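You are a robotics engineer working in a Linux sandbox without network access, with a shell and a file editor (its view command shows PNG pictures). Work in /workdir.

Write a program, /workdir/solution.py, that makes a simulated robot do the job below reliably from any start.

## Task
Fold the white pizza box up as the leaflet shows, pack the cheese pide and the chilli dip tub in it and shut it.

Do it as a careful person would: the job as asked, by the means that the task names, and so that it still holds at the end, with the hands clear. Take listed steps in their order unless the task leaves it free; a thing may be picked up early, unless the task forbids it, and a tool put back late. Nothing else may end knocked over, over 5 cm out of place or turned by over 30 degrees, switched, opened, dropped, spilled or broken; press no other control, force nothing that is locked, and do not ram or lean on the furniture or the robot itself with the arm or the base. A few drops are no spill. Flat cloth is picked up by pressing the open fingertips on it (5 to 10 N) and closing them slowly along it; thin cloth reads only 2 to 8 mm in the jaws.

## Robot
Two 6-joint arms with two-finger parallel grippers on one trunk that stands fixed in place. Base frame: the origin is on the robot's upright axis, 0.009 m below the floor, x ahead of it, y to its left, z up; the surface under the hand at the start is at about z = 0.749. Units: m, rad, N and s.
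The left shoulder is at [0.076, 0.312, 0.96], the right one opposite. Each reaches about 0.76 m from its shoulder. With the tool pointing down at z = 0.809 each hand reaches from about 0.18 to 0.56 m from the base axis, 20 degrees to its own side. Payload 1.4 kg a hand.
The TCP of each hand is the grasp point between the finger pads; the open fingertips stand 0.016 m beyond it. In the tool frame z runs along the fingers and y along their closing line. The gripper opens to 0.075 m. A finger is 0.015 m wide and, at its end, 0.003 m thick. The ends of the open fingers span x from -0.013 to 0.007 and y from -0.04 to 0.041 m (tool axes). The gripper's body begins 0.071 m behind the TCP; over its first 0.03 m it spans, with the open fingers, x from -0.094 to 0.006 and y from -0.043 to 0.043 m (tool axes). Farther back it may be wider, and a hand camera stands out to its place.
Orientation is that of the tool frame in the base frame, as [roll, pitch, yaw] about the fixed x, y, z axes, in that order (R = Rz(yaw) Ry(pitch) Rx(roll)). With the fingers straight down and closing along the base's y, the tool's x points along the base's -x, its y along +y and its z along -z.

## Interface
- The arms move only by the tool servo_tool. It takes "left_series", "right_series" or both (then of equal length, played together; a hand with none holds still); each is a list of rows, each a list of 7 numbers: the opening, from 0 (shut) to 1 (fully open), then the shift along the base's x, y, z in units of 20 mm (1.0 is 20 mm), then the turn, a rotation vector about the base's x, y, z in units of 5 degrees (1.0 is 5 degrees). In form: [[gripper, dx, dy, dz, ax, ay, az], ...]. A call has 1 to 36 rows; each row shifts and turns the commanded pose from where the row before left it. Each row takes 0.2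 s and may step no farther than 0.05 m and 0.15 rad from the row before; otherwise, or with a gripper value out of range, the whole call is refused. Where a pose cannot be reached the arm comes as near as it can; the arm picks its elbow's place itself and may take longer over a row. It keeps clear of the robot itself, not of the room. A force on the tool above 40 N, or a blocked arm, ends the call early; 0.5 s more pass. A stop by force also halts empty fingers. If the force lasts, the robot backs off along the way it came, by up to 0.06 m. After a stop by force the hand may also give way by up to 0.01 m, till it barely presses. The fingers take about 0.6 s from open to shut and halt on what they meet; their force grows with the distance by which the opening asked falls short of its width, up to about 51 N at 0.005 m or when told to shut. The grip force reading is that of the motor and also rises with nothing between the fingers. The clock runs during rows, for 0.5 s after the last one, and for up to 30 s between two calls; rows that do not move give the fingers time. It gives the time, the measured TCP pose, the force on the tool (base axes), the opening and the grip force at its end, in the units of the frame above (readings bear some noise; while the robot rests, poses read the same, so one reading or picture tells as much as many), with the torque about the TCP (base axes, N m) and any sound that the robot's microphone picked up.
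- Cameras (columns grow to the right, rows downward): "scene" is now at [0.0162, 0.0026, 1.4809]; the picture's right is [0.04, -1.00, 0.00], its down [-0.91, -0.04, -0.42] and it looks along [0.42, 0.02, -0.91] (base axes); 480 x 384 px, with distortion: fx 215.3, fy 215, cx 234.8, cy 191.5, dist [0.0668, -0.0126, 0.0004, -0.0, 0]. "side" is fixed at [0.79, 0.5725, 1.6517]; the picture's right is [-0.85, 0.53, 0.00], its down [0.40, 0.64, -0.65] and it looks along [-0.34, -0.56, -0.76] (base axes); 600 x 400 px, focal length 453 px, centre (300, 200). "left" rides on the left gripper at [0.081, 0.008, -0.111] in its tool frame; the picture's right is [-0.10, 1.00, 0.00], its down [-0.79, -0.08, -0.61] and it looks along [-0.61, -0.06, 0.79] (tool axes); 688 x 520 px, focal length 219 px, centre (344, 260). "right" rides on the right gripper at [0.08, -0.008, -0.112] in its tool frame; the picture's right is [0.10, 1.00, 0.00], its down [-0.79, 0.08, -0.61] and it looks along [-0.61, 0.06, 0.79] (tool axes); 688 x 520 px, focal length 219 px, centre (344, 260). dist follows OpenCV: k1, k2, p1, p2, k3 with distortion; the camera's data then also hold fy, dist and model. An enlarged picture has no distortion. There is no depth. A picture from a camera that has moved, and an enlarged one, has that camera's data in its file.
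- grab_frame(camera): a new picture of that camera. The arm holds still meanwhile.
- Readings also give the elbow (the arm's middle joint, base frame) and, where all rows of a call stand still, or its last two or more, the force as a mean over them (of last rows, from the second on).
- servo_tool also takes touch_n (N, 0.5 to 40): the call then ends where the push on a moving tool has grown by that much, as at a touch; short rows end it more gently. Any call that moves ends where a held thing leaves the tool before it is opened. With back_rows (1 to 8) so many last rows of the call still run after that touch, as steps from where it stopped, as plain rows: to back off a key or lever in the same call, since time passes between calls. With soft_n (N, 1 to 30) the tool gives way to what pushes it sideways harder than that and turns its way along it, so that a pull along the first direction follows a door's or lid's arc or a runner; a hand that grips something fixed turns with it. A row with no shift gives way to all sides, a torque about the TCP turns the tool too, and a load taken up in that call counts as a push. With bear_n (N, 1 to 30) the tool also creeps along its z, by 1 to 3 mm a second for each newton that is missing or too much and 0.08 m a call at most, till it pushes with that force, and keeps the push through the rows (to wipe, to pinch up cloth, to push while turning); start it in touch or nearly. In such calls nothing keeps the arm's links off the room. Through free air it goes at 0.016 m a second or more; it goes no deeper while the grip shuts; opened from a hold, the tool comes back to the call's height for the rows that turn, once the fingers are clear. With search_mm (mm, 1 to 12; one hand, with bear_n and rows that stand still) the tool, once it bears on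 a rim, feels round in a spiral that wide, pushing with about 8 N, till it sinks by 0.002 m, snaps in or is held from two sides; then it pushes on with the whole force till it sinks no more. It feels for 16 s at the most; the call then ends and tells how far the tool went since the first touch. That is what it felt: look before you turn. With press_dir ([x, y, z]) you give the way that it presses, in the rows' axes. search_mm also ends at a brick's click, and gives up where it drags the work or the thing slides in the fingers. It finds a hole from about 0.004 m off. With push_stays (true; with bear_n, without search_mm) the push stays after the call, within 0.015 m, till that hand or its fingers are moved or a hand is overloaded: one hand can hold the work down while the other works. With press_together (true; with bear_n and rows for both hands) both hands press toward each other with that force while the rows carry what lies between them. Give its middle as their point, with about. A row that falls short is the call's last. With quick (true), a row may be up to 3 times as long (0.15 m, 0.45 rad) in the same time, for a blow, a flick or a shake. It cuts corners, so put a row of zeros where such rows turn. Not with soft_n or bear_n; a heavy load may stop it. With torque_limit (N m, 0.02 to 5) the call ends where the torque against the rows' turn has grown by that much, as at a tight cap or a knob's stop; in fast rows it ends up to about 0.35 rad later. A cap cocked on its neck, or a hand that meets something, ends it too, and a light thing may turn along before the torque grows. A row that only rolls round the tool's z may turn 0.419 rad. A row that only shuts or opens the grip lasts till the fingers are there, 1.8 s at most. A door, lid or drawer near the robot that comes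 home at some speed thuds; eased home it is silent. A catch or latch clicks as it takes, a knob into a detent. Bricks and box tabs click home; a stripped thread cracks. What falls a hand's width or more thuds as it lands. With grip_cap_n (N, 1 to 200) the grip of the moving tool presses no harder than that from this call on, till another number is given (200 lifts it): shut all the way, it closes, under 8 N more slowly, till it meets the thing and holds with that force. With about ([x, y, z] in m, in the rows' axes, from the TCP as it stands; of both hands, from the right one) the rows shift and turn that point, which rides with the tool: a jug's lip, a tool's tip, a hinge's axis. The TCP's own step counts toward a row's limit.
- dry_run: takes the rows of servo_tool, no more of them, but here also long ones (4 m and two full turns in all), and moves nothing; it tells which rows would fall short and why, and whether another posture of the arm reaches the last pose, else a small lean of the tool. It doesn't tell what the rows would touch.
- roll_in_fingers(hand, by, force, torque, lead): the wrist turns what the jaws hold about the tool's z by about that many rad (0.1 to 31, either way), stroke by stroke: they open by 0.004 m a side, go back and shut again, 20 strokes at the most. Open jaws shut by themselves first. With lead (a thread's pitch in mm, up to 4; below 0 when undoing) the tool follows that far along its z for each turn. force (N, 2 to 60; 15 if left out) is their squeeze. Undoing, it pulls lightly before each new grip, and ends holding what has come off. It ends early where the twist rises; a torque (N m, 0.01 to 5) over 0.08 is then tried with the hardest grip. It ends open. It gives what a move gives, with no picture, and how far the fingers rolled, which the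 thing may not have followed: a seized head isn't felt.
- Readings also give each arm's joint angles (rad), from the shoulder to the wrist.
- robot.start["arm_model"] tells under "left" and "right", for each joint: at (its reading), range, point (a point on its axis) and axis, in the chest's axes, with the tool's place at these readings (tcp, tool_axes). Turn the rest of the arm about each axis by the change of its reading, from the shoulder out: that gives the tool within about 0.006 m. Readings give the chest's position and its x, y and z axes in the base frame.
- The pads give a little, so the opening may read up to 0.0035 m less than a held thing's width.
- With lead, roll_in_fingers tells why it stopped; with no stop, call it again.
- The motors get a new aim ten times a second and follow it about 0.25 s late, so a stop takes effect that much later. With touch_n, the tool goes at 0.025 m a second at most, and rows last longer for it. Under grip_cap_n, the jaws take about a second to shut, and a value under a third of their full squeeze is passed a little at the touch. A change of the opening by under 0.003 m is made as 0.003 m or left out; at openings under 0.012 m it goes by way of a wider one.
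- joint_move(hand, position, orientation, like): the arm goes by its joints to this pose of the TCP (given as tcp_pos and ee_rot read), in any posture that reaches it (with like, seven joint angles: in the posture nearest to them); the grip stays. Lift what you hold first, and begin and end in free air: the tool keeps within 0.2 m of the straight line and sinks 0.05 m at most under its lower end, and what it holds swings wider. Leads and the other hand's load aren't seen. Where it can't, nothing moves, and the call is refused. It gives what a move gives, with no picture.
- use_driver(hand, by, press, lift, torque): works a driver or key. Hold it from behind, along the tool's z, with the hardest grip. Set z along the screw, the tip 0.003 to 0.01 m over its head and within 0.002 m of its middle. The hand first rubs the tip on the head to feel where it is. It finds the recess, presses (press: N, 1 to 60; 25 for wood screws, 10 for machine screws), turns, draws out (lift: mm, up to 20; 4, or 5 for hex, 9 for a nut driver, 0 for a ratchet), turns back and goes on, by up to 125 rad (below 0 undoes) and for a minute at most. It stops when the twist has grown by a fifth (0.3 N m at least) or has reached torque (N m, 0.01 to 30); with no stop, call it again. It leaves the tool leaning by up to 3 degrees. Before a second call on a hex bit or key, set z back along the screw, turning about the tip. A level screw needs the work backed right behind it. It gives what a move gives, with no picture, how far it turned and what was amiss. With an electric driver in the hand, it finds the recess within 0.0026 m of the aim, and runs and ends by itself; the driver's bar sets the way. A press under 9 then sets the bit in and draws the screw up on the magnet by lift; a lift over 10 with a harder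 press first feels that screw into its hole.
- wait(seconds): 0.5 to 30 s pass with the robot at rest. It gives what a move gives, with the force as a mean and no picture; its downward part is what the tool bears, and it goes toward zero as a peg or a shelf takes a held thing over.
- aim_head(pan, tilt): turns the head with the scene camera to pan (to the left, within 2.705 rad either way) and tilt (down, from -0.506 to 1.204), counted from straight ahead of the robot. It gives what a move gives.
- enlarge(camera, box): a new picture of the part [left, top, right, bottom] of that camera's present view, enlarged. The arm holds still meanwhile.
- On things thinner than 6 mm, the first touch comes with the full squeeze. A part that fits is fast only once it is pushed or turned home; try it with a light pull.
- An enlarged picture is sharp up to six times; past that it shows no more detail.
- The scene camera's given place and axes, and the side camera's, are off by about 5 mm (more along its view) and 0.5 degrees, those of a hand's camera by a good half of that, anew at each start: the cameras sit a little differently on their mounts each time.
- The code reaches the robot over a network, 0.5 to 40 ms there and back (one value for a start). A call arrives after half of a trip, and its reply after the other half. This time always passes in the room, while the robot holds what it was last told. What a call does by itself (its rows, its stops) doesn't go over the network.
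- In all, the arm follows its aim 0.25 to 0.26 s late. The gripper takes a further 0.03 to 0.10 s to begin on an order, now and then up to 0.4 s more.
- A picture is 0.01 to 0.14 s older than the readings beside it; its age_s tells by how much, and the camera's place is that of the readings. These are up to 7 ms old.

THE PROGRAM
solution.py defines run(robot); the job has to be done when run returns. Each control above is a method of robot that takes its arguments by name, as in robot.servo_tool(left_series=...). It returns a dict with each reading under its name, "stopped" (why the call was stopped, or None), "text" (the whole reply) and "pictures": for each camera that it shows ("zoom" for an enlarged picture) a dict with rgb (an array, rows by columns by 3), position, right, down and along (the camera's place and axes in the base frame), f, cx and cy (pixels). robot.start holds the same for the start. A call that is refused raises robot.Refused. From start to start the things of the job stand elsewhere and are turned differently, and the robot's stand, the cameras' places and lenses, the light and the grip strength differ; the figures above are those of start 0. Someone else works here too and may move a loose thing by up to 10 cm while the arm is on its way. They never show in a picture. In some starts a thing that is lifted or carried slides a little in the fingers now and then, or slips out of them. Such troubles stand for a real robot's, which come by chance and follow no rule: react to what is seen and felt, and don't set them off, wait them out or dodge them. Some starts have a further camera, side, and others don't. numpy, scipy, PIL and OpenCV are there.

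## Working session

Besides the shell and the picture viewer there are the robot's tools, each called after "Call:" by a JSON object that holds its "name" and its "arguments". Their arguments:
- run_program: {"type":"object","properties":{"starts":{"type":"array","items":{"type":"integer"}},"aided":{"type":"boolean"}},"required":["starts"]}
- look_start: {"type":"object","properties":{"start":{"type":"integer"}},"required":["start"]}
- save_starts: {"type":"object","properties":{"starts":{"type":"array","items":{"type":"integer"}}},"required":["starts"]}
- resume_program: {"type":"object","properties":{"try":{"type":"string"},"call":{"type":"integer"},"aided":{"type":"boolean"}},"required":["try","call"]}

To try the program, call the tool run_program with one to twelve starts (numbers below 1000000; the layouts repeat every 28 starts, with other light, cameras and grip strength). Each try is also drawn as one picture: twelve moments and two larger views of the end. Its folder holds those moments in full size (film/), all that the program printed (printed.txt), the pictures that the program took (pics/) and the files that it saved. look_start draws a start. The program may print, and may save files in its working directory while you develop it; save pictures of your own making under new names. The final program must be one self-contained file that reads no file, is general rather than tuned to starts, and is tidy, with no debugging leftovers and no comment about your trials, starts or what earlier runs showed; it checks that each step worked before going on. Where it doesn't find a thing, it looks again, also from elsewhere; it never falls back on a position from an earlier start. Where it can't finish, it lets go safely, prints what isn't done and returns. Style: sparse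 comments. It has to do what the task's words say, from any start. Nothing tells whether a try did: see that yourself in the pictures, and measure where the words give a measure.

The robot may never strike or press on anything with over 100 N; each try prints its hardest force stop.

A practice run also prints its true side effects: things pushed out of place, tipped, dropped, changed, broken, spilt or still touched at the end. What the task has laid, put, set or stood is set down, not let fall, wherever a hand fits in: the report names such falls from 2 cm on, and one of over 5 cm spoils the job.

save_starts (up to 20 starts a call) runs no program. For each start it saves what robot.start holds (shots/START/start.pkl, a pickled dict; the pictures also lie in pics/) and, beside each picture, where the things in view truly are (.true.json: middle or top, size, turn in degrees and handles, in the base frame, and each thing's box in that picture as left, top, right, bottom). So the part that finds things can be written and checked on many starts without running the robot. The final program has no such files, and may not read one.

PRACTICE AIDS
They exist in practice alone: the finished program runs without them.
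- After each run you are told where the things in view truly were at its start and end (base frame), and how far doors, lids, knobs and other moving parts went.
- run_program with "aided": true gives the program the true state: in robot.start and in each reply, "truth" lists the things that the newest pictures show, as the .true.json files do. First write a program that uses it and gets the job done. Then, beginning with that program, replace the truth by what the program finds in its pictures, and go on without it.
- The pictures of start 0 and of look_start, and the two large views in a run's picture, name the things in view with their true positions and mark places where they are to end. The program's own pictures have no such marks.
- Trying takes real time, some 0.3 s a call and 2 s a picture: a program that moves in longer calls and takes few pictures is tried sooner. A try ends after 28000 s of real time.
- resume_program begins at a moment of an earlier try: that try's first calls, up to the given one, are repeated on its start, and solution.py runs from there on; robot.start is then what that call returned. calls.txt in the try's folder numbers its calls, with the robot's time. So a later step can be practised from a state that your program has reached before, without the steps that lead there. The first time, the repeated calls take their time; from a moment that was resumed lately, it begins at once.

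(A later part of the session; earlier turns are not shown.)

Call:
{"name": "run_program", "arguments": {"starts": [3,4,9,14,16,20,21,22], "aided": true}}

```text
start 3: the program ran to its end; ended at 629 s after 303 calls; force stops 0; side effects: none; picture: runs/053_start3/film.png
truly, at the start (base frame, m): white pizza box middle [0.435, 0.117, 0.739], turned 86.0 degrees; cheese pide middle [0.277, 0.417, 0.754], turned 29.0 degrees; white pizza box inside top [0.434, 0.117, 0.74], turned 86.0 degrees; chilli dip tub middle [0.423, -0.166, 0.753], turned 81.0 degrees; white pizza box right back ear middle [0.351, 0.266, 0.739], turned to 0.0 degrees (shut 90.0, open 0.0); white pizza box right lid wing middle [0.258, 0.262, 0.739], turned to 0.0 degrees (shut 90.0, open 0.0); white pizza box back wall middle [0.341, 0.122, 0.739], turned to -0.0 degrees (shut 90.0, open 0.0); white pizza box lid middle [0.252, 0.128, 0.739], turned to 0.0 degrees (shut 90.0, open 0.0); white pizza box right side middle [0.444, 0.261, 0.739], turned to 0.0 degrees (shut 90.0, open 0.0); white pizza box lid flap middle [0.168, 0.133, 0.739], turned to 0.0 degrees (shut 90.0, open 0.0); pide board middle [0.277, 0.417, 0.74], turned -59.0 degrees; white pizza box right front ear middle [0.541, 0.255, 0.739], turned to -0.0 degrees (shut 90.0, open 0.0); white pizza box front wall middle [0.529, 0.111, 0.739], turned to -0.0 degrees (shut 90.0, open 0.0); white pizza box left lid wing middle [0.241, -0.006, 0.739], turned to 0.0 degrees (shut 90.0, open 0.0); white pizza box left back ear middle [0.333, -0.021, 0.739], turned to 0.0 degrees (shut 90.0, open 0.0); white pizza box wall top middle [0.555, 0.109, 0.739], turned to -0.0 degrees (shut 90.0, open 0.0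)
truly, at the end (base frame, m): white pizza box middle [0.365, -0.03, 0.739], turned -77.0 degrees; cheese pide middle [0.277, 0.417, 0.754], turned 29.0 degrees; white pizza box inside top [0.367, -0.029, 0.74], turned -77.0 degrees; chilli dip tub middle [0.49, -0.31, 0.753], turned 52.0 degrees; pide board middle [0.277, 0.417, 0.74], turned -59.0 degrees; white pizza box right front ear middle [0.321, -0.136, 0.763], turned to 92.9 degrees (shut 90.0, open 0.0); white pizza box right side middle [0.392, -0.149, 0.761], turned to 86.9 degrees (shut 90.0, open 0.0)
truly, parts that move: white pizza box right back ear turns from 90 (shut) to 0 (open) degrees: 0 at the start, -28.3 to 155 on the way, 91.5 at the end; white pizza box right lid wing turns from 90 (shut) to 0 (open) degrees: 0 at the start, 0 to 1.1 on the way, 1.1 at the end; white pizza box back wall turns from 90 (shut) to 0 (open) degrees: -0 at the start, -0 to 0.7 on the way, 0 at the end; white pizza box lid turns from 90 (shut) to 0 (open) degrees: 0 at the start, 0 to 0 on the way, -0 at the end; white pizza box right side turns from 90 (shut) to 0 (open) degrees: 0 at the start, 0 to 146.7 on the way, 86.9 at the end; white pizza box lid flap turns from 90 (shut) to 0 (open) degrees: 0 at the start, 0 to 0 on the way, 0 at the end; white pizza box right front ear turns from 90 (shut) to 0 (open) degrees: -0 at the start, -28.4 to 157.6 on the way, 92.9 at the end; white pizza box front wall turns from 90 (shut) to 0 (open) degrees: -0 at the start, -0.1 to 0.7 on the way, 0.1 at the end

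start 4: the program ran to its end; ended at 373 s after 202 calls; force stops 2, the hardest at 40 N; side effects: none; picture: runs/053_start4/film.png
truly, at the start (base frame, m): white pizza box middle [0.296, 0.021, 0.734], turned -102.0 degrees; cheese pide middle [0.548, 0.318, 0.75], turned -40.0 degrees; white pizza box inside top [0.297, 0.02, 0.736], turned -102.0 degrees; chilli dip tub middle [0.374, -0.263, 0.749], turned 135.0 degrees; pide board middle [0.548, 0.318, 0.736], turned -128.0 degrees; white pizza box right back ear middle [0.356, -0.14, 0.734], turned to 0.0 degrees (shut 90.0, open 0.0); white pizza box right side middle [0.265, -0.12, 0.734], turned to 0.0 degrees (shut 90.0, open 0.0); white pizza box left front ear middle [0.232, 0.182, 0.734], turned to 0.0 degrees (shut 90.0, open 0.0); white pizza box left side middle [0.327, 0.161, 0.734], turned to 0.0 degrees (shut 90.0, open 0.0); white pizza box right lid wing middle [0.449, -0.15, 0.734], turned to 0.0 degrees (shut 90.0, open 0.0)
truly, at the end (base frame, m): white pizza box middle [0.349, 0.0, 0.734], turned -97.0 degrees; cheese pide middle [0.548, 0.318, 0.75], turned -40.0 degrees; white pizza box inside top [0.351, 0.0, 0.736], turned -97.0 degrees; chilli dip tub middle [0.373, -0.266, 0.749], turned 136.0 degrees; white pizza box left front ear middle [0.268, 0.137, 0.756], turned to -6.7 degrees (shut 90.0, open 0.0)
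truly, parts that move: white pizza box right back ear turns from 90 (shut) to 0 (open) degrees: 0 at the start, -26.5 to 0.1 on the way, -12 at the end; white pizza box right side turns from 90 (shut) to 0 (open) degrees: 0 at the start, 0 to 145.5 on the way, 82.2 at the end; white pizza box left front ear turns from 90 (shut) to 0 (open) degrees: 0 at the start, -19.3 to 0 on the way, -6.7 at the end; white pizza box left side turns from 90 (shut) to 0 (open) degrees: 0 at the start, 0 to 143 on the way, 84.6 at the end; white pizza box right lid wing turns from 90 (shut) to 0 (open) degrees: 0 at the start, 0 to 1 on the way, 1 at the end; white pizza box left back ear turns from 90 (shut) to 0 (open) degrees: 0 at the start, -19.3 to 0.3 on the way, -6.7 at the end; white pizza box back wall turns from 90 (shut) to 0 (open) degrees: -0 at the start, -0 to 0.7 on the way, -0 at the end; white pizza box left lid wing turns from 90 (shut) to 0 (open) degrees: 0 at the start, 0 to 1.2 on the way, 1.2 at the end
Trouble (fold the right front ear): the arm stopped short: stopped in row 8 (left hand): the force on the tool passed its limit at 40 N (the readings are from after the stop); the commanded pose is now the measured one
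Trouble (fold the right front ear): the arm stopped short: stopped in row 8 (left hand): the force on the tool passed its limit at 40 N (the readings are from after the stop); the commanded pose is now the measured one

start 9: the program ran to its end; ended at 1016 s after 458 calls; force stops 0; side effects: st pide board was pushed out of place; picture: runs/053_start9/film.png
truly, at the start (base frame, m): white pizza box middle [0.49, -0.073, 0.75], turned 10.0 degrees; cheese pide middle [0.367, 0.319, 0.766], turned 179.0 degrees; white pizza box inside top [0.489, -0.071, 0.752], turned 10.0 degrees; chilli dip tub middle [0.51, -0.362, 0.765], turned -41.0 degrees; white pizza box left lid wing middle [0.325, 0.087, 0.75], turned to 0.0 degrees (shut 90.0, open 0.0); white pizza box left back ear middle [0.332, -0.006, 0.75], turned to 0.0 degrees (shut 90.0, open 0.0); white pizza box lid middle [0.458, 0.108, 0.75], turned to 0.0 degrees (shut 90.0, open 0.0); white pizza box lid flap middle [0.443, 0.191, 0.75], turned to 0.0 degrees (shut 90.0, open 0.0); white pizza box back wall middle [0.473, 0.02, 0.75], turned to -0.0 degrees (shut 90.0, open 0.0); pide board middle [0.367, 0.319, 0.752], turned 91.0 degrees; white pizza box left side middle [0.348, -0.098, 0.75], turned to 0.0 degrees (shut 90.0, open 0.0); white pizza box right lid wing middle [0.589, 0.134, 0.75], turned to 0.0 degrees (shut 90.0, open 0.0); white pizza box left front ear middle [0.365, -0.193, 0.75], turned to -0.0 degrees (shut 90.0, open 0.0); white pizza box right back ear middle [0.615, 0.044, 0.75], turned to 0.0 degrees (shut 90.0, open 0.0); white pizza box front wall middle [0.506, -0.166, 0.75], turned to -0.0 degrees (shut 90.0, open 0.0); white pizza box right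 side middle [0.632, -0.048, 0.75], turned to 0.0 degrees (shut 90.0, open 0.0)
truly, at the end (base frame, m): white pizza box middle [0.33, 0.197, 0.75], turned -66.0 degrees; cheese pide middle [0.318, 0.201, 0.763], turned 105.0 degrees; white pizza box inside top [0.331, 0.198, 0.752], turned -66.0 degrees; chilli dip tub middle [0.391, 0.139, 0.768], turned 23.0 degrees; white pizza box left lid wing middle [0.343, 0.332, 0.85], turned to 87.9 degrees (shut 90.0, open 0.0); pide board middle [0.348, 0.39, 0.752], turned 97.0 degrees; white pizza box left side middle [0.28, 0.308, 0.773], turned to 89.1 degrees (shut 90.0, open 0.0); white pizza box left back ear middle [0.354, 0.314, 0.773], turned to 86.6 degrees (shut 90.0, open 0.0); white pizza box left front ear middle [0.229, 0.254, 0.773], turned to 89.6 degrees (shut 90.0, open 0.0); white pizza box lid flap middle [0.379, 0.219, 0.925], turned to 45.4 degrees (shut 90.0, open 0.0); white pizza box lid middle [0.407, 0.232, 0.851], turned to 51.2 degrees (shut 90.0, open 0.0); white pizza box wall top middle [0.267, 0.169, 0.796], turned to 86.5 degrees (shut 90.0, open 0.0); white pizza box back wall middle [0.408, 0.232, 0.768], turned to 52.0 degrees (shut 90.0, open 0.0); white pizza box inner wall middle [0.271, 0.171, 0.774], turned to 92.5 degrees (shut 90.0, open 0.0); white pizza box front wall middle [0.264, 0.168, 0.773], turned to 89.4 degrees (shut 90.0, open 0.0)
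truly, parts that move: white pizza box left lid wing turns from 90 (shut) to 0 (open) degrees: 0 at the start, 0 to 147.6 on the way, 87.9 at the end; white pizza box left back ear turns from 90 (shut) to 0 (open) degrees: 0 at the start, -16.1 to 147.3 on the way, 86.6 at the end; white pizza box lid turns from 90 (shut) to 0 (open) degrees: 0 at the start, -1.7 to 87 on the way, 51.2 at the end; white pizza box lid flap turns from 90 (shut) to 0 (open) degrees: 0 at the start, -10.7 to 128.3 on the way, 45.4 at the end; white pizza box back wall turns from 90 (shut) to 0 (open) degrees: -0 at the start, -0.9 to 90.4 on the way, 52 at the end; white pizza box left side turns from 90 (shut) to 0 (open) degrees: 0 at the start, 0 to 141.8 on the way, 89.1 at the end; white pizza box right lid wing turns from 90 (shut) to 0 (open) degrees: 0 at the start, 0 to 146.2 on the way, 87.1 at the end; white pizza box left front ear turns from 90 (shut) to 0 (open) degrees: -0 at the start, -16.2 to 158.4 on the way, 89.6 at the end
Trouble (shut the box): the box is not where it was seen
Trouble (shut the box): the box is not where it was seen

start 14: the program ran to its end; ended at 755 s after 362 calls; force stops 0; side effects: none; picture: runs/053_start14/film.png
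truly, at the start (base frame, m): white pizza box middle [0.499, 0.091, 0.736], turned 115.0 degrees; cheese pide middle [0.468, 0.42, 0.751], turned -165.0 degrees; white pizza box inside top [0.498, 0.09, 0.737], turned 115.0 degrees; chilli dip tub middle [0.342, -0.26, 0.75], turned -60.0 degrees; white pizza box left lid wing middle [0.389, -0.11, 0.736], turned to 0.0 degrees (shut 90.0, open 0.0); white pizza box lid flap middle [0.257, -0.024, 0.736], turned to 0.0 degrees (shut 90.0, open 0.0); white pizza box lid middle [0.334, 0.012, 0.736], turned to 0.0 degrees (shut 90.0, open 0.0); white pizza box left back ear middle [0.477, -0.079, 0.736], turned to 0.0 degrees (shut 90.0, open 0.0); white pizza box back wall middle [0.414, 0.05, 0.736], turned to -0.0 degrees (shut 90.0, open 0.0); white pizza box right lid wing middle [0.274, 0.132, 0.736], turned to 0.0 degrees (shut 90.0, open 0.0); white pizza box left side middle [0.561, -0.039, 0.736], turned to 0.0 degrees (shut 90.0, open 0.0); white pizza box right back ear middle [0.353, 0.181, 0.736], turned to 0.0 degrees (shut 90.0, open 0.0); pide board middle [0.468, 0.42, 0.737], turned 107.0 degrees; white pizza box right side middle [0.437, 0.221, 0.736], turned to 0.0 degrees (shut 90.0, open 0.0); white pizza box left front ear middle [0.649, 0.002, 0.736], turned to -0.0 degrees (shut 90.0, open 0.0); white pizza box front wall middle [0.585, 0.131, 0.736], turned to -0.0 degrees (shut 90.0, open 0.0)
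truly, at the end (base frame, m): white pizza box middle [0.377, -0.012, 0.736], turned -94.0 degrees; cheese pide middle [0.468, 0.42, 0.751], turned -165.0 degrees; white pizza box inside top [0.379, -0.012, 0.737], turned -94.0 degrees; chilli dip tub middle [0.315, -0.303, 0.75], turned -60.0 degrees; pide board middle [0.468, 0.42, 0.737], turned 107.0 degrees
truly, parts that move: white pizza box left lid wing turns from 90 (shut) to 0 (open) degrees: 0 at the start, 0 to 1.2 on the way, 1.1 at the end; white pizza box lid flap turns from 90 (shut) to 0 (open) degrees: 0 at the start, 0 to 0 on the way, -0 at the end; white pizza box lid turns from 90 (shut) to 0 (open) degrees: 0 at the start, -1.3 to 8.9 on the way, -1.3 at the end; white pizza box left back ear turns from 90 (shut) to 0 (open) degrees: 0 at the start, -21.3 to 152.4 on the way, 89.7 at the end; white pizza box back wall turns from 90 (shut) to 0 (open) degrees: -0 at the start, -0.9 to 24.9 on the way, 6.8 at the end; white pizza box right lid wing turns from 90 (shut) to 0 (open) degrees: 0 at the start, 0 to 0.8 on the way, 0.7 at the end; white pizza box left side turns from 90 (shut) to 0 (open) degrees: 0 at the start, 0 to 143.7 on the way, 89.1 at the end; white pizza box right back ear turns from 90 (shut) to 0 (open) degrees: 0 at the start, -27.9 to 147.8 on the way, 81.2 at the end
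Trouble (fold the back): no way for the hand within reach
Trouble (fold the back): no way for the hand within reach
Trouble (fold the back): no way for the hand within reach

start 16: the program ran to its end; ended at 830 s after 399 calls; force stops 1, the hardest at 42 N; side effects: none; picture: runs/053_start16/film.png
truly, at the start (base frame, m): white pizza box middle [0.383, 0.071, 0.748], turned 105.0 degrees; cheese pide middle [0.424, 0.549, 0.764], turned -39.0 degrees; white pizza box inside top [0.381, 0.071, 0.75], turned 105.0 degrees; chilli dip tub middle [0.374, -0.157, 0.763], turned -125.0 degrees; white pizza box right side middle [0.346, 0.21, 0.748], turned to 0.0 degrees (shut 90.0, open 0.0); white pizza box right back ear middle [0.256, 0.186, 0.748], turned to 0.0 degrees (shut 90.0, open 0.0); white pizza box right front ear middle [0.44, 0.235, 0.748], turned to 0.0 degrees (shut 90.0, open 0.0); white pizza box right lid wing middle [0.169, 0.153, 0.748], turned to 0.0 degrees (shut 90.0, open 0.0); white pizza box back wall middle [0.292, 0.047, 0.748], turned to -0.0 degrees (shut 90.0, open 0.0); white pizza box front wall middle [0.474, 0.095, 0.748], turned to -0.0 degrees (shut 90.0, open 0.0); white pizza box wall top middle [0.499, 0.102, 0.748], turned to -0.0 degrees (shut 90.0, open 0.0); white pizza box lid middle [0.206, 0.024, 0.748], turned to -0.0 degrees (shut 90.0, open 0.0); white pizza box inner wall middle [0.524, 0.108, 0.748], turned to -0.0 degrees (shut 90.0, open 0.0); white pizza box left lid wing middle [0.238, -0.106, 0.748], turned to 0.0 degrees (shut 90.0, open 0.0); white pizza box left back ear middle [0.329, -0.092, 0.748], turned to 0.0 degrees (shut 90.0, open 0.0); white pizza box lid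 flap middle [0.124, 0.002, 0.748], turned to -0.0 degrees (shut 90.0, open 0.0)
truly, at the end (base frame, m): white pizza box middle [0.377, -0.004, 0.748], turned -97.0 degrees; cheese pide middle [0.424, 0.549, 0.764], turned -39.0 degrees; white pizza box inside top [0.378, -0.004, 0.75], turned -97.0 degrees; chilli dip tub middle [0.37, -0.323, 0.763], turned -154.0 degrees; pide board middle [0.424, 0.549, 0.75], turned -127.0 degrees
truly, parts that move: white pizza box right side turns from 90 (shut) to 0 (open) degrees: 0 at the start, 0 to 147.2 on the way, 88.1 at the end; white pizza box right back ear turns from 90 (shut) to 0 (open) degrees: 0 at the start, -30.6 to 154 on the way, 91.2 at the end; white pizza box right front ear turns from 90 (shut) to 0 (open) degrees: 0 at the start, -30.6 to 157.9 on the way, 93.1 at the end; white pizza box right lid wing turns from 90 (shut) to 0 (open) degrees: 0 at the start, 0 to 1 on the way, 1 at the end; white pizza box back wall turns from 90 (shut) to 0 (open) degrees: -0 at the start, -0.9 to 2.4 on the way, -0 at the end; white pizza box front wall turns from 90 (shut) to 0 (open) degrees: -0 at the start, -0.1 to 91.4 on the way, 24.3 at the end; white pizza box wall top turns from 90 (shut) to 0 (open) degrees: -0 at the start, -0.1 to 95.4 on the way, 46.4 at the end; white pizza box lid turns from 90 (shut) to 0 (open) degrees: -0 at the start, -0.2 to 0.2 on the way, 0 at the end
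Trouble (roll the front wall over the ears): the arm stopped short: stopped in row 8 (left hand): the force on the tool passed its limit at 42 N (the readings are from after the stop); the commanded pose is now the measured one

start 20: the program ran to its end; ended at 990 s after 453 calls; force stops 0; side effects: none; picture: runs/053_start20/film.png
truly, at the start (base frame, m): white pizza box middle [0.525, 0.017, 0.739], turned 71.0 degrees; cheese pide middle [0.669, 0.385, 0.754], turned 71.0 degrees; white pizza box inside top [0.523, 0.017, 0.74], turned 71.0 degrees; chilli dip tub middle [0.523, -0.296, 0.753], turned 176.0 degrees; white pizza box left lid wing middle [0.305, -0.048, 0.739], turned to 0.0 degrees (shut 90.0, open 0.0); white pizza box left back ear middle [0.389, -0.088, 0.739], turned to 0.0 degrees (shut 90.0, open 0.0); white pizza box left side middle [0.477, -0.119, 0.739], turned to 0.0 degrees (shut 90.0, open 0.0); white pizza box lid middle [0.352, 0.078, 0.739], turned to 0.0 degrees (shut 90.0, open 0.0); white pizza box back wall middle [0.436, 0.048, 0.739], turned to -0.0 degrees (shut 90.0, open 0.0); white pizza box lid flap middle [0.272, 0.106, 0.739], turned to 0.0 degrees (shut 90.0, open 0.0); white pizza box left front ear middle [0.568, -0.151, 0.739], turned to -0.0 degrees (shut 90.0, open 0.0); white pizza box front wall middle [0.614, -0.015, 0.739], turned to -0.0 degrees (shut 90.0, open 0.0); white pizza box right lid wing middle [0.394, 0.205, 0.739], turned to 0.0 degrees (shut 90.0, open 0.0); white pizza box wall top middle [0.638, -0.023, 0.739], turned to -0.0 degrees (shut 90.0, open 0.0); white pizza box right back ear middle [0.485, 0.183, 0.739], turned to 0.0 degrees (shut 90.0, open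 0.0); white pizza box inner wall middle [0.662, -0.032, 0.739], turned to -0.0 degrees (shut 90.0, open 0.0)
truly, at the end (base frame, m): white pizza box middle [0.445, 0.01, 0.739], turned -108.0 degrees; cheese pide middle [0.67, 0.384, 0.754], turned 66.0 degrees; white pizza box inside top [0.447, 0.01, 0.74], turned -108.0 degrees; chilli dip tub middle [0.523, -0.296, 0.753], turned 176.0 degrees
truly, parts that move: white pizza box left lid wing turns from 90 (shut) to 0 (open) degrees: 0 at the start, 0 to 144.5 on the way, 86.1 at the end; white pizza box left back ear turns from 90 (shut) to 0 (open) degrees: 0 at the start, -22.9 to 147.5 on the way, 84.8 at the end; white pizza box left side turns from 90 (shut) to 0 (open) degrees: 0 at the start, -0.1 to 144.3 on the way, 88.9 at the end; white pizza box lid turns from 90 (shut) to 0 (open) degrees: 0 at the start, -0.9 to 20.4 on the way, 12.7 at the end; white pizza box back wall turns from 90 (shut) to 0 (open) degrees: -0 at the start, -0.9 to 90.3 on the way, 41.3 at the end; white pizza box lid flap turns from 90 (shut) to 0 (open) degrees: 0 at the start, -18.1 to 126.4 on the way, 75 at the end; white pizza box left front ear turns from 90 (shut) to 0 (open) degrees: -0 at the start, -22.9 to 152.4 on the way, 89.6 at the end; white pizza box front wall turns from 90 (shut) to 0 (open) degrees: -0 at the start, -0 to 91.4 on the way, 89.4 at the end
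Trouble (pack the pide): no way for the hand within reach
Trouble (pack the pide): the pide does not go down
Trouble (pack the pide): no way for the hand within reach
Trouble (pack the pide): no way for the hand within reach
Trouble (pack the pide): no way for the hand within reach

start 21: the program ran to its end; ended at 649 s after 314 calls; force stops 0; side effects: none; picture: runs/053_start21/film.png
truly, at the start (base frame, m): white pizza box middle [0.422, -0.096, 0.749], turned -102.0 degrees; cheese pide middle [0.508, 0.236, 0.765], turned 167.0 degrees; white pizza box inside top [0.424, -0.097, 0.751], turned -102.0 degrees; chilli dip tub middle [0.372, -0.317, 0.764], turned -107.0 degrees; white pizza box right side middle [0.391, -0.237, 0.749], turned to 0.0 degrees (shut 90.0, open 0.0); white pizza box right front ear middle [0.297, -0.216, 0.749], turned to -0.0 degrees (shut 90.0, open 0.0); white pizza box right back ear middle [0.483, -0.257, 0.749], turned to 0.0 degrees (shut 90.0, open 0.0); white pizza box front wall middle [0.33, -0.076, 0.749], turned to -0.0 degrees (shut 90.0, open 0.0); white pizza box wall top middle [0.305, -0.07, 0.749], turned to -0.0 degrees (shut 90.0, open 0.0); white pizza box inner wall middle [0.28, -0.065, 0.749], turned to -0.0 degrees (shut 90.0, open 0.0); white pizza box back wall middle [0.514, -0.117, 0.749], turned to -0.0 degrees (shut 90.0, open 0.0); white pizza box right lid wing middle [0.575, -0.267, 0.749], turned to 0.0 degrees (shut 90.0, open 0.0); white pizza box lid middle [0.601, -0.136, 0.749], turned to -0.0 degrees (shut 90.0, open 0.0); pide board middle [0.508, 0.236, 0.751], turned 79.0 degrees; white pizza box left side middle [0.453, 0.044, 0.749], turned to 0.0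 degrees (shut 90.0, open 0.0); white pizza box left front ear middle [0.359, 0.065, 0.749], turned to -0.0 degrees (shut 90.0, open 0.0)
truly, at the end (base frame, m): white pizza box middle [0.367, -0.027, 0.749], turned -92.0 degrees; cheese pide middle [0.508, 0.236, 0.765], turned 167.0 degrees; white pizza box inside top [0.369, -0.027, 0.751], turned -92.0 degrees; chilli dip tub middle [0.372, -0.317, 0.764], turned -107.0 degrees
truly, parts that move: white pizza box right side turns from 90 (shut) to 0 (open) degrees: 0 at the start, 0 to 158.1 on the way, 90.9 at the end; white pizza box right front ear turns from 90 (shut) to 0 (open) degrees: -0 at the start, -70.1 to 157.9 on the way, 89.6 at the end; white pizza box right back ear turns from 90 (shut) to 0 (open) degrees: 0 at the start, -70.1 to 155.4 on the way, 92 at the end; white pizza box front wall turns from 90 (shut) to 0 (open) degrees: -0 at the start, -0 to 91 on the way, 89.5 at the end; white pizza box wall top turns from 90 (shut) to 0 (open) degrees: -0 at the start, -0 to 93.5 on the way, 80.2 at the end; white pizza box inner wall turns from 90 (shut) to 0 (open) degrees: -0 at the start, -0 to 109.5 on the way, 98.8 at the end; white pizza box back wall turns from 90 (shut) to 0 (open) degrees: -0 at the start, -0.9 to 3.2 on the way, 0 at the end; white pizza box right lid wing turns from 90 (shut) to 0 (open) degrees: 0 at the start, 0 to 1 on the way, 1 at the end
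Trouble (fold the back): no way for the hand within reach
Trouble (fold the back): no way for the hand within reach
Trouble (fold the back): no way for the hand within reach
Trouble (fold the back): no way for the hand within reach

start 22: the program ran to its end; ended at 1046 s after 472 calls; force stops 0; side effects: none; picture: runs/053_start22/film.png
truly, at the start (base frame, m): white pizza box middle [0.436, -0.026, 0.741], turned -110.0 degrees; cheese pide middle [0.458, 0.376, 0.757], turned -125.0 degrees; white pizza box inside top [0.438, -0.027, 0.743], turned -110.0 degrees; chilli dip tub middle [0.398, -0.252, 0.756], turned -40.0 degrees; white pizza box left front ear middle [0.393, 0.142, 0.741], turned to -0.0 degrees (shut 90.0, open 0.0); white pizza box left side middle [0.484, 0.11, 0.741], turned to 0.0 degrees (shut 90.0, open 0.0); white pizza box wall top middle [0.323, 0.014, 0.741], turned to -0.0 degrees (shut 90.0, open 0.0); white pizza box inner wall middle [0.299, 0.022, 0.741], turned to -0.0 degrees (shut 90.0, open 0.0); white pizza box front wall middle [0.347, 0.005, 0.741], turned to -0.0 degrees (shut 90.0, open 0.0); white pizza box left back ear middle [0.573, 0.078, 0.741], turned to 0.0 degrees (shut 90.0, open 0.0); pide board middle [0.458, 0.376, 0.743], turned 147.0 degrees; white pizza box back wall middle [0.525, -0.058, 0.741], turned to -0.0 degrees (shut 90.0, open 0.0); white pizza box right front ear middle [0.297, -0.13, 0.741], turned to -0.0 degrees (shut 90.0, open 0.0); white pizza box left lid wing middle [0.656, 0.038, 0.741], turned to 0.0 degrees (shut 90.0, open 0.0); white pizza box right side middle [0.388, -0.162, 0.741], turned to 0.0 degrees (shut 90.0, open 0.0); white pizza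 box lid middle [0.609, -0.088, 0.741], turned to -0.0 degrees (shut 90.0, open 0.0)
truly, at the end (base frame, m): white pizza box middle [0.331, 0.164, 0.741], turned -55.0 degrees; cheese pide middle [0.333, 0.15, 0.754], turned 119.0 degrees; white pizza box inside top [0.333, 0.165, 0.743], turned -55.0 degrees; chilli dip tub middle [0.405, 0.11, 0.759], turned -2.0 degrees; white pizza box left lid wing middle [0.317, 0.298, 0.839], turned to 89.6 degrees (shut 90.0, open 0.0); white pizza box left side middle [0.261, 0.263, 0.764], turned to 90.0 degrees (shut 90.0, open 0.0); white pizza box left back ear middle [0.332, 0.283, 0.764], turned to 87.4 degrees (shut 90.0, open 0.0); white pizza box lid flap middle [0.374, 0.194, 0.917], turned to 34.6 degrees (shut 90.0, open 0.0); pide board middle [0.458, 0.376, 0.743], turned 147.0 degrees; white pizza box left front ear middle [0.222, 0.2, 0.764], turned to 89.6 degrees (shut 90.0, open 0.0); white pizza box lid middle [0.399, 0.212, 0.841], turned to 53.5 degrees (shut 90.0, open 0.0); white pizza box back wall middle [0.401, 0.214, 0.759], turned to 51.3 degrees (shut 90.0, open 0.0); white pizza box wall top middle [0.275, 0.125, 0.787], turned to 86.5 degrees (shut 90.0, open 0.0); white pizza box inner wall middle [0.278, 0.127, 0.765], turned to 92.5 degrees (shut 90.0, open 0.0); white pizza box front wall middle [0.273, 0.123, 0.764], turned to 89.4 degrees (shut 90.0, open 0.0)
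truly, parts that move: white pizza box left front ear turns from 90 (shut) to 0 (open) degrees: -0 at the start, -17.2 to 157.8 on the way, 89.6 at the end; white pizza box left side turns from 90 (shut) to 0 (open) degrees: 0 at the start, 0 to 142.1 on the way, 90 at the end; white pizza box wall top turns from 90 (shut) to 0 (open) degrees: -0 at the start, -0 to 96.5 on the way, 86.5 at the end; white pizza box inner wall turns from 90 (shut) to 0 (open) degrees: -0 at the start, -0 to 110.2 on the way, 92.5 at the end; white pizza box front wall turns from 90 (shut) to 0 (open) degrees: -0 at the start, -0 to 91.5 on the way, 89.4 at the end; white pizza box left back ear turns from 90 (shut) to 0 (open) degrees: 0 at the start, -17.2 to 147.4 on the way, 87.4 at the end; white pizza box back wall turns from 90 (shut) to 0 (open) degrees: -0 at the start, -0.8 to 90.2 on the way, 51.3 at the end; white pizza box right front ear turns from 90 (shut) to 0 (open) degrees: -0 at the start, -27.9 to 158.3 on the way, 89.6 at the end
Trouble (shut the box): the box is not where it was seen
Trouble (shut the box): the box is not where it was seen
```

```bash
cd /workdir && tools/sum
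```

```text
start3 | 255 fold the right back ear t 502 real 551 | again:RF again:RB again:LF again:LF again:LF again:LF 
    ERR after CP 255 fold the right back ear: Failed('it did not work in 4 tries') [('work', 1705), ('fold', 1664), ('achieve', 1661)]
    
      LS79 RS87 RF93 RB92 LF36 LB-9
start4 | 158 fold the left side t 260 real 306 | again:RF again:RF [186 stopped in row 8 (left hand): the force on the tool passed its limit at 40 N (the r] 
    ERR after CP 158 fold the left side: Failed('the arm stopped short: stopped in row 8 (left hand): the force on the tool passed its limit at 40 N (the readings ar
    again:RF [196 stopped in row 8 (left hand): the force on the tool passed its limit at 40 N (the r] 
    ERR after CP 158 fold the left side: Failed('the arm stopped short: stopped in row 8 (left hand): the force on the tool passed its limit at 40 N (the readings ar
    again:RF 
    ERR after CP 158 fold the left side: Failed('it did not work in 4 tries') [('work', 1705), ('fold', 1664), ('achieve', 1661)]
    
      LS85 RS82 RF40 RB-12 LF-7 LB-7
start9 | 418 pack the tub t 927 real 1054 | again:RB again:LF again:shut the box 
    ERR after CP 418 pack the tub: Failed('the box is not where it was seen') [('press_down', 1453), ('approach', 1253)]
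    again:shut the box 
    ERR after CP 418 pack the tub: Failed('the box is not where it was seen') [('press_down', 1453), ('approach', 1253)]
    again:shut the box 
    ERR after CP 418 pack the tub: Failed('it did not work in 3 tries') [('work', 1718), ('achieve', 1661)]
    
      LS90 RS88 RF90 RB90 LF90 LB87 front89 back37 rim88 inner92 lid73 LW88 RW87 flap41
start14 | 340 roll the front wall over the ears t 710 real 800 | again:RF again:LF again:LB again:back 
    ERR after CP 340 roll the front wall over the ears: Failed('no way for the hand within reach') [('raise_wall', 1380), ('best', 732)]
    again:back 
    ERR after CP 340 roll the front wall over the ears: Failed('no way for the hand within reach') [('raise_wall', 1380), ('best', 732)]
    again:back 
    ERR after CP 340 roll the front wall over the ears: Failed('no way for the hand within reach') [('raise_wall', 1380), ('best', 732)]
    again:back 
    ERR after CP 340 roll the front wall over the ears: Failed('it did not work in 4 tries') [('work', 1708), ('fold', 1664), ('achieve', 1661)]
    
      LS90 RS90 RF90 RB80 LF90 LB90 front90 rim88 inner91 back7 lid-1
start16 | 309 fold the front t 671 real 744 | again:RF again:RB again:LF again:LB again:roll the front again:roll the front [392 stopped in row 8 (left hand): the force on the tool passed its limit at 42 N (the r] 
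    ERR after CP 309 fold the front: Failed('the arm stopped short: stopped in row 8 (left hand): the force on the tool passed its limit at 42 N (the readings ar
    again:roll the front 
    ERR after CP 309 fold the front: Failed('it did not work in 3 tries') [('work', 1707), ('achieve', 1661)]
    
      LS85 RS90 RF93 RB92 LF102 LB90 front34 back-0 rim56 inner70
start20 | 395 move the box within reach t 894 real 1025 | again:RF again:RB 
    ERR after CP 395 move the box within reach: Failed('no way for the hand within reach') [('pack', 1240), ('carry', 1179), ('best', 732)]
    again:pack the pide 
    ERR after CP 395 move the box within reach: Failed('the pide does not go down') [('pack', 1240), ('carry', 1201)]
    again:pack the pide 
    ERR after CP 395 move the box within reach: Failed('no way for the hand within reach') [('pack', 1240), ('carry', 1179), ('best', 732)]
    again:pack the pide 
    ERR after CP 395 move the box within reach: Failed('no way for the hand within reach') [('pack', 1240), ('carry', 1179), ('best', 732)]
    again:pack the pide 
    ERR after CP 395 move the box within reach: Failed('no way for the hand within reach') [('pack', 1240), ('carry', 1179), ('best', 732)]
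    again:pack the pide 
    ERR after CP 395 move the box within reach: Failed('it did not work in 5 tries') [('work', 1717), ('achieve', 1661)]
    
      LS90 RS90 RF90 RB90 LF90 LB85 front90 rim87 inner92 back41 lid13 LW86 RW89 flap75
start21 | 298 roll the front wall over the ears t 626 real 728 | again:RF again:RB again:LF 
    ERR after CP 298 roll the front wall over the ears: Failed('no way for the hand within reach') [('raise_wall', 1380), ('best', 732)]
    again:back 
    ERR after CP 298 roll the front wall over the ears: Failed('no way for the hand within reach') [('raise_wall', 1380), ('best', 732)]
    again:back 
    ERR after CP 298 roll the front wall over the ears: Failed('no way for the hand within reach') [('raise_wall', 1380), ('best', 732)]
    again:back 
    ERR after CP 298 roll the front wall over the ears: Failed('no way for the hand within reach') [('raise_wall', 1380), ('best', 732)]
    again:back 
    ERR after CP 298 roll the front wall over the ears: Failed('it did not work in 4 tries') [('work', 1708), ('fold', 1664), ('achieve', 1661)]
    
      LS90 RS91 RF90 RB92 LF90 LB78 front90 back-0 rim80 inner100
start22 | 434 pack the tub t 958 real 1092 | again:RF again:LF again:LB again:shut the box 
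    ERR after CP 434 pack the tub: Failed('the box is not where it was seen') [('press_down', 1453), ('approach', 1253)]
    again:shut the box 
    ERR after CP 434 pack the tub: Failed('the box is not where it was seen') [('press_down', 1453), ('approach', 1253)]
    again:shut the box 
    ERR after CP 434 pack the tub: Failed('it did not work in 3 tries') [('work', 1718), ('achieve', 1661)]
    
      LS90 RS90 RF90 RB90 LF90 LB88 front90 back35 rim87 inner92 lid72 RW88 flap26 LW90
```

```bash
cd /workdir && cat > tools/seg <<'E'
#!/bin/bash
# seg RUN_START 'from' ['to'] [drop] [width]
sed -n "/$2/,${3:+/$3/}$( [ -z "$3" ] && echo '$')p" /workdir/runs/${1%_*}_start${1#*_}/${F:-log}.txt | grep -Ev "${4:-^$}|\.(leave|down|grip|ease).*\) *(g[0-9]+)? *$" | sed 's/  */ /g;s/?//g' | cut -c1-${5:-150}
E
chmod +x tools/seg; tools/seg 053_3 'CP.*right back ear' '' sight; tools/seg 053_4 'CP.*left side' '' sight;  for s in 3 4 20; do grep -E "goal|shift" runs/053_start$s/log.txt | tail -3; done
```

```text
== CP 255 fold the right back ear t 502 real 551
 plan left 6 #4
 plan right 17 #0
 l.fold (87 -94 30) e(1 1 1) F(-1 0 -2) g2 LF=55
 l.ease (98 -105 28) e(1 1 0) F(0 0 0) LF=30
 look 267 391/441 [359. -25.] -78 [-7. 5.] RS=87/87 RF=94/93 RB=93/92 LS=85/85 LF=31/30
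AGAIN fold the left front ear
 plan left 6 #4
 plan right 17 #0
 l.fold (84 -91 30) e(0 1 1) F(-1 0 -1) g2 LS=83 LF=60
 l.ease (97 -104 27) e(2 0 -1) F(0 0 1) LF=33
 look 279 377/436 [359. -26.] -78 [-7. 4.] RS=87/87 RF=94/93 RB=93/92 LS=84/84 LF=34/33
AGAIN fold the left front ear
 plan left 10 #4
 plan right 17 #0
 l.fold (85 -93 31) e(-1 -1 1) F(0 0 0) g2 LF=58
 l.ease (98 -105 29) e(1 0 0) F(0 0 0) LF=33
 look 291 375/437 [359. -25.] -77 [-6. 5.] RS=87/87 RF=94/93 RB=93/92 LS=82/82 LF=34/33
AGAIN fold the left front ear
 plan left 6 #4
 plan right 17 #0
 l.grip (99 -105 28) e(0 1 -1) F(1 0 1) g3 LS=79 LF=36
 l.fold (86 -87 31) e(1 1 0) F(-1 0 0) g2 LF=64
 l.ease (97 -103 30) e(1 0 0) F(0 0 1) LF=36
 look 303 374/438 [359. -25.] -77 [-6. 5.] RS=87/87 RF=94/93 RB=93/92 LS=79/79 LF=36/36
AGAIN fold the left front ear
ERROR Failed('it did not work in 4 tries') [('work', 1705), ('fold', 1664), ('achieve', 1661)]
== CP 158 fold the left side t 260 real 306
 plan right 6 #5
 plan left 8 #0
 r.fold (82 -83 29) e(2 0 0) F(-3 1 -2) g2 RS=82 RF=71
 r.ease (92 -102 27) e(1 -1 -2) F(1 0 1) RF=40
 look 170 392/453 [350. -3.] -97 [ 1. -2.] RS=82/83 RF=38/40 LS=84/85
AGAIN fold the right front ear
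 plan right 12 #6
 plan left 17 #0
 r.fold (82 -86 31) e(-1 0 -1) F(1 0 0) g2 RF=67
 r.ease (94 -104 29) e(0 -2 -1) F(1 0 2) RF=40
 look 182 385/453 [350. -3.] -97 [ 1. -1.] RS=81/82 RF=40/40 LS=84/85
AGAIN fold the right front ear
 plan right 8 #4
 plan left 17 #0
 !! 186 stopped in row 8 (left hand): the force on the tool passed its limit at 40 N (the readings are from after the stop); the commanded pose is now
ERROR Failed('the arm stopped short: stopped in row 8 (left hand): the force on the tool passed its limit at 40 N (the readings are from after the sto
 look 192 391/453 [350. -1.] -97 [ 1. -2.] RS=81/82 RF=40/40 LS=84/85
AGAIN fold the right front ear
 plan right 7 #4
 plan left 17 #0
 !! 196 stopped in row 8 (left hand): the force on the tool passed its limit at 40 N (the readings are from after the stop); the commanded pose is now
ERROR Failed('the arm stopped short: stopped in row 8 (left hand): the force on the tool passed its limit at 40 N (the readings are from after the sto
 look 202 388/453 [350. -2.] -97 [ 1. -2.] RS=81/82 RF=34/40 LS=84/85
AGAIN fold the right front ear
ERROR Failed('it did not work in 4 tries') [('work', 1705), ('fold', 1664), ('achieve', 1661)]
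  goal [ 0.35 -0.01] -82.0 miss [-17.   4.] -67.0
  goal [ 0.35 -0.01] -82.0 miss [-20.  24.] -21.0
  goal [ 0.35 -0.01] -82.0 miss [-7.  9.] -4.0
  goal [0.36 0.  ] -94.0 miss [ 63. -20.] 9.0
  goal [0.36 0.  ] -94.0 miss [13. -2.] 3.0
  goal [0.38 0.  ] -89.99999999999999 miss [-6.  4.] -3.0
  shift to [0.36 0.  ] -89.99999999999999
  shift to [0.36 0.  ] -89.99999999999999
```

```bash
cd /workdir && for s in 21 14 20; do grep -v look runs/053_start$s/log.txt | grep -E "[LR]B=" | tail -n +7 | sed 's/  */ /g' | cut -c1-130 | grep -v "fold.*B=1"; echo; done; tools/seg 053_16 'CP.*left back ear' '' sight 190
```

```text
 r.grip (76 65 24) e(0 0 -2) F(0 0 1) g2 RB=94
 r.ease (75 60 25) e(0 -2 -1) F(0 0 1) RB=92
 l.ease (85 68 30) e(-1 0 0) F(0 0 0) LB=87
 l.down (123 27 25) e(-1 1 6) F(0 0 -1) LB=84
 l.grip (121 26 26) e(-3 0 7) F(0 0 -2) g2 LS=82 LB=78 box+[ 1 -3 0 0 0]

 l.ease (85 74 32) e(-2 -1 2) F(0 0 0) LB=76
 l.grip (80 68 28) e(1 -1 -4) F(0 0 1) g2 LB=90
 l.ease (81 61 29) e(1 -1 -3) F(0 0 0) LB=90
 r.grip (120 24 26) e(-2 -2 6) F(0 0 -1) g2 RB=80 box+[1 2 0 0 0]

 r.ease (83 74 30) e(-1 1 2) F(0 0 -1) RB=80
 r.grip (79 67 25) e(2 0 -4) F(0 0 1) g2 RB=91 box+[ 2 -1 0 0 0]
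 r.ease (79 64 28) e(1 1 -1) F(0 0 0) RB=90
 l.ease (84 68 27) e(0 0 -2) F(0 0 1) LB=87
 l.fold (138 66 98) e(-4 -2 -3) F(1 -2 1) back=90 lid=7 LB=90 LW=6
 l.ease (141 171 54) e(-2 -1 0) F(1 0 1) back=45 lid=0 LB=87 LW=2
 r.lift (142 58 135) e(4 -1 -3) F(-1 1 -1) g3 back=85 lid=8 RW=31 LB=89 box+[2 1 0 1 0]
 r.ease (112 123 130) e(-3 1 1) F(0 0 0) back=45 lid=11 flap=-1 RW=89 LB=87
 l.lift (138 61 133) e(3 5 -4) F(1 -2 3) g10 lid=15 LB=89 LW=20
 l.ease (113 123 128) e(-4 1 0) F(0 0 0) back=46 lid=13 flap=-7 LB=87 LW=86
 l.carry (662 378 758) e(-4 -5 -5) F(0 0 0) g49 lid=13 LB=85 box+[122 106 0 -1 0]

== CP 298 fold the left back ear t 639 real 704
 plan left 11 #4
 l.grip (124 28 27) e(0 2 7) F(0 0 -3) g2 LB=90 box+[-1 -2 0 -1 0]
 l.fold (117 17 105) e(-8 2 6) F(4 -8 -2) g2 front=61 LS=82 box+[13 -3 63 -3 61]
 l.ease (124 32 27) e(0 6 7) F(-1 -1 -2) g3 front=32 back=2 LS=79 box+[-15 4 -59 1 -58]
 l.leave (126 26 67) e(1 0 -3) F(0 0 1) back=-0 box+[-1 0 -4 0 -3]
 look 309 410/460 [380. -1.] -96 [6. 2.] front=33/32 RS=85/85 RF=95/92 RB=91/91 LS=80/80 LF=93/92 LB=93/88
== CP 309 fold the front t 671 real 744
 plan right 3 #5
 plan left 5 #0
 r.down (19 -165 39) e(-1 0 2) F(0 0 -2) l.press (120 10 3) e(-1 2 0) F(0 0 -20) g2 LS=90 box+[0 2 0 0 0]
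 r.tip (20 -70 86) e(0 1 2) F(0 2 -1) front=88 rim=6 inner=5
 r.fold (19 -54 19) e(-1 -12 -3) F(1 -4 -3) rim=95 inner=61 RS=90 RF=90 LF=90 box+[-2 -2 0 0 0]
 r.squeeze (23 -66 10) e(3 -2 -5) F(0 0 2) g9 front=90 rim=70 inner=110
 r.seat (22 -63 11) e(2 2 6) F(-1 0 -22) g8 
 l.leave (124 6 68) e(-1 -2 -2) F(0 0 1) front=52 rim=53 inner=63 LS=85
 look 343 308/427 [378. -1.] -96 [6. 2.] front=53/52 rim=82/53 inner=98/63 RS=85/88 RF=95/88 RB=91/91 LS=80/85 LF=93/88 LB=93/88
 look 344 309/427 [378. -1.] -96 [6. 2.] front=53/52 rim=82/53 inner=98/63 RS=85/88 RF=95/88 RB=91/91 LS=80/85 LF=93/88 LB=93/88
 look 345 308/427 [378. -1.] -96 [6. 2.] front=53/52 rim=82/53 inner=98/63 RS=85/88 RF=95/88 RB=91/91 LS=80/85 LF=93/88 LB=93/88
 look 346 309/427 [378. -1.] -96 [6. 2.] front=53/52 rim=82/53 inner=98/63 RS=85/88 RF=95/88 RB=91/91 LS=80/85 LF=93/88 LB=93/88
 look 347 369/515 [378. -1.] -96 [6. 2.] front=51/52 rim=45/53 inner=-31/63 RS=85/88 RF=95/88 RB=91/91 LS=80/85 LF=93/88 LB=93/88
 look 348 367/515 [378. -1.] -96 [6. 2.] front=51/52 rim=45/53 inner=-31/63 RS=85/88 RF=95/88 RB=91/91 LS=80/85 LF=93/88 LB=93/88
AGAIN roll the front wall over the ears
 plan left 19 #0
 plan right 6 #0
 l.tip (20 -46 86) e(0 15 5) F(-1 0 -1) 
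 l.fold (27 -65 23) e(7 -23 1) F(-2 4 -7) front=18 rim=63 inner=66 LF=82
 l.squeeze (29 -115 27) e(9 -51 12) F(-5 8 -17) g2 front=-0 rim=40 inner=64 LF=86
 l.seat (24 -120 12) e(4 -55 7) F(-1 4 -28) g3 rim=16 inner=88
 l.ease (28 -94 3) e(8 -29 -2) F(-2 5 -6) rim=36 inner=63 box+[ 0 -2 0 0 0]
 l.leave (20 -68 69) e(0 -3 -1) F(1 0 0) front=24 rim=40
 look 377 320/442 [378. -3.] -96 [6. 1.] front=19/24 rim=82/40 inner=98/63 RS=85/88 RF=95/88 RB=91/91 LS=80/84 LF=93/86 LB=93/88
 look 378 316/442 [378. -3.] -96 [6. 1.] front=19/24 rim=82/40 inner=98/63 RS=85/88 RF=95/88 RB=91/91 LS=80/84 LF=93/86 LB=93/88
 look 379 314/442 [378. -3.] -96 [6. 1.] front=19/24 rim=82/40 inner=98/63 RS=85/88 RF=95/88 RB=91/91 LS=80/84 LF=93/86 LB=93/88
 look 380 313/442 [378. -3.] -96 [6. 1.] front=19/24 rim=82/40 inner=98/63 RS=85/88 RF=95/88 RB=91/91 LS=80/84 LF=93/86 LB=93/88
 look 381 312/505 [378. -2.] -96 [6. 2.] front=17/24 rim=45/40 inner=65/63 RS=85/88 RF=95/88 RB=91/91 LS=80/84 LF=93/86 LB=93/88
 look 382 310/506 [378. -2.] -96 [6. 2.] front=17/24 rim=45/40 inner=66/63 RS=85/88 RF=95/88 RB=91/91 LS=80/84 LF=93/86 LB=93/88
AGAIN roll the front wall over the ears
 plan left 19 #0
 plan right 6 #0
 l.tip (25 -70 47) e(5 -32 15) F(-4 5 -14) front=38 rim=56 inner=70 RF=94 LF=108
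 l.fold (19 -71 49) e(-1 -30 28) F(-8 2 -27) g43 RF=100 LF=111
 l.squeeze (23 -75 46) e(3 -11 31) F(-10 7 -25) front=34 RF=93 LF=102
 !! 392 stopped in row 8 (left hand): the force on the tool passed its limit at 42 N (the readings are from after the stop); the commanded pose is now the measured one
ERROR Failed('the arm stopped short: stopped in row 8 (left hand): the force on the tool passed its limit at 42 N (the readings are from after the stop); the commanded pose is now the measur
 look 397 311/477 [382. -2.] -97 [5. 2.] front=26/24 rim=45/46 inner=66/63 RS=85/88 RF=95/93 RB=91/91 LS=80/84 LF=93/93 LB=93/88
 look 398 306/478 [382. -2.] -97 [5. 2.] front=25/24 rim=45/46 inner=68/63 RS=85/88 RF=95/93 RB=91/91 LS=80/84 LF=93/93 LB=93/88
 look 399 310/478 [382. -1.] -97 [5. 3.] front=25/24 rim=45/46 inner=70/63 RS=85/88 RF=95/93 RB=91/91 LS=80/84 LF=93/93 LB=93/88
AGAIN roll the front wall over the ears
ERROR Failed('it did not work in 3 tries') [('work', 1707), ('achieve', 1661)]
```

```bash
cd /workdir && tools/seg 053_9 'CP.*pack the tub' 'AGAIN' ; tools/seg 053_22 'CP.*pack the tub' 'AGAIN'; tools/seg 053_20 'CP 395' '' 'look' | head -24
```

```text
== CP 418 pack the tub t 927 real 1054
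 plan right 10 #0
 plan left 16 #1
 sight left 243 243 1.4
 r.fold (48 -22 102) e(3 -4 -8) F(0 -1 -1) lid=62 RB=90
 l.tuck (52 -81 46) e(2 -12 -3) F(0 1 -11) r.tuck (48 -23 98) e(3 1 -3) F(-1 -2 -3) lid=65 flap=86
 l.lower (51 -81 45) e(1 -12 -4) F(1 1 -10) r.lower (48 -28 82) e(3 3 -1) F(-1 -1 -4) lid=73 flap=89
 l.enter (49 -78 46) e(-1 -9 -3) F(1 1 -11) r.enter (47 -28 82) e(2 7 8) F(-5 0 -7) 
 l.shut (51 -70 47) e(1 0 -2) F(1 -2 -8) flap=86 box+[2 0 0 0 0]
 r.shut (43 -25 81) e(-2 13 36) F(-13 2 -24) lid=79 flap=79 box+[0 3 0 0 0]
 r.leave (62 -39 102) e(-3 -1 -3) F(3 0 1) lid=73 flap=41 box+[ 1 1 0 -2 0]
 look 434 181/234 [379. -6.] -94 [ 3. -1.] front=90/89 rim=90/86 inner=90/92 back=91/37 lid=90/72 flap=72/41 RS=89/89 RF=91/90 RB=86/89 RW=86/87 LS=89
AGAIN shut the box
== CP 434 pack the tub t 958 real 1092
 plan right 22 #1
 plan left 19 #1
 sight left 247 247 2.4
 r.fold (50 -25 106) e(5 -7 -4) F(-2 -1 -3) lid=61 RB=90
 l.tuck (51 -81 47) e(1 -12 -2) F(0 2 -12) r.tuck (50 -26 100) e(5 -2 -1) F(-3 -1 -4) lid=67 flap=83
 l.lower (51 -80 46) e(1 -11 -3) F(0 2 -11) r.lower (48 -28 87) e(3 3 4) F(-3 0 -5) lid=72 flap=86
 l.enter (48 -77 46) e(-2 -8 -3) F(0 1 -10) r.enter (48 -29 81) e(3 6 8) F(-5 0 -6) lid=75
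 l.shut (80 -104 16) e(30 -34 -33) F(0 -1 2) flap=75
 r.shut (48 -34 53) e(3 4 8) F(-4 1 -13) lid=89 flap=6
 r.leave (66 -38 104) e(1 0 -1) F(0 0 -1) lid=72 flap=26
 look 450 216/341 [380. -2.] -92 [-3. 9.] front=90/89 rim=90/86 inner=90/92 back=92/36 lid=85/71 flap=69/26 RS=89/89 RF=95/90 RB=87/89 RW=84/88 LS=89/
AGAIN shut the box
== CP 395 move the box within reach t 894 real 1025
 found pide [666. 383.] 69 [-4. -2.] 71.0 0
 plan left 1 #120
 found pide [666. 395.] 71 [-4. 10.] 71.0 0
 why 0 left reach -2.26 carry [-0.2 1.39 0.24 1.59 1.64 1.16] things -1 leave h46
 why 59 left reach -3.6 carry [-0.22 1.43 0.24 2.04 1.2 -2.15] things -9 leave h61 plate -1 grip h250
 why 118 left reach -0.36 leave [0.89 0.88 1.49 0.94 2.13 2.42] things -11 leave h61
 why 177 right reach -7.37 carry [-0.83 1.43 0.24 1.45 1.62 -2.75] things -7 grip h61
 why 236 right reach -5.36 carry [-0.84 1.44 0.24 0.79 1.71 0.3 ]
 why 295 right reach -10.93 carry [-0.82 1.46 0.24 1.95 1.68 -2.78] things -17 carry h139
ERROR Failed('no way for the hand within reach') [('pack', 1240), ('carry', 1179), ('best', 732)]
AGAIN pack the pide
 found pide [666. 383.] 69 [-4. -2.] 71.0 0
 plan left 1 #120
 found pide [666. 394.] 71 [-4. 9.] 71.0 0
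 l.lift (671 379 750) e(6 -4 -2) F(-1 0 1) g49 
 l.carry (365 6 808) e(2 2 -7) F(0 0 1) g49 back=41 box+[-54 -91 0 -17 0]
 l.lower (362 -19 777) e(-2 -23 45) F(1 -1 -12) g49 
 l.carry (662 378 758) e(-4 -5 -5) F(0 0 0) g49 lid=13 LB=85 box+[122 106 0 -1 0]
ERROR Failed('the pide does not go down') [('pack', 1240), ('carry', 1201)]
AGAIN pack the pide
 found pide [667. 383.] 66 [-3. -1.] 66.0 0
 why 0 left reach -2.28 carry [-0.18 1.4 0.24 1.57 1.64 1.09] things -1 leave h46
 why 59 left reach -3.67 carry [-0.19 1.45 0.24 2.05 1.24 -2.22] things -9 leave h61 plate 1 grip h250
```

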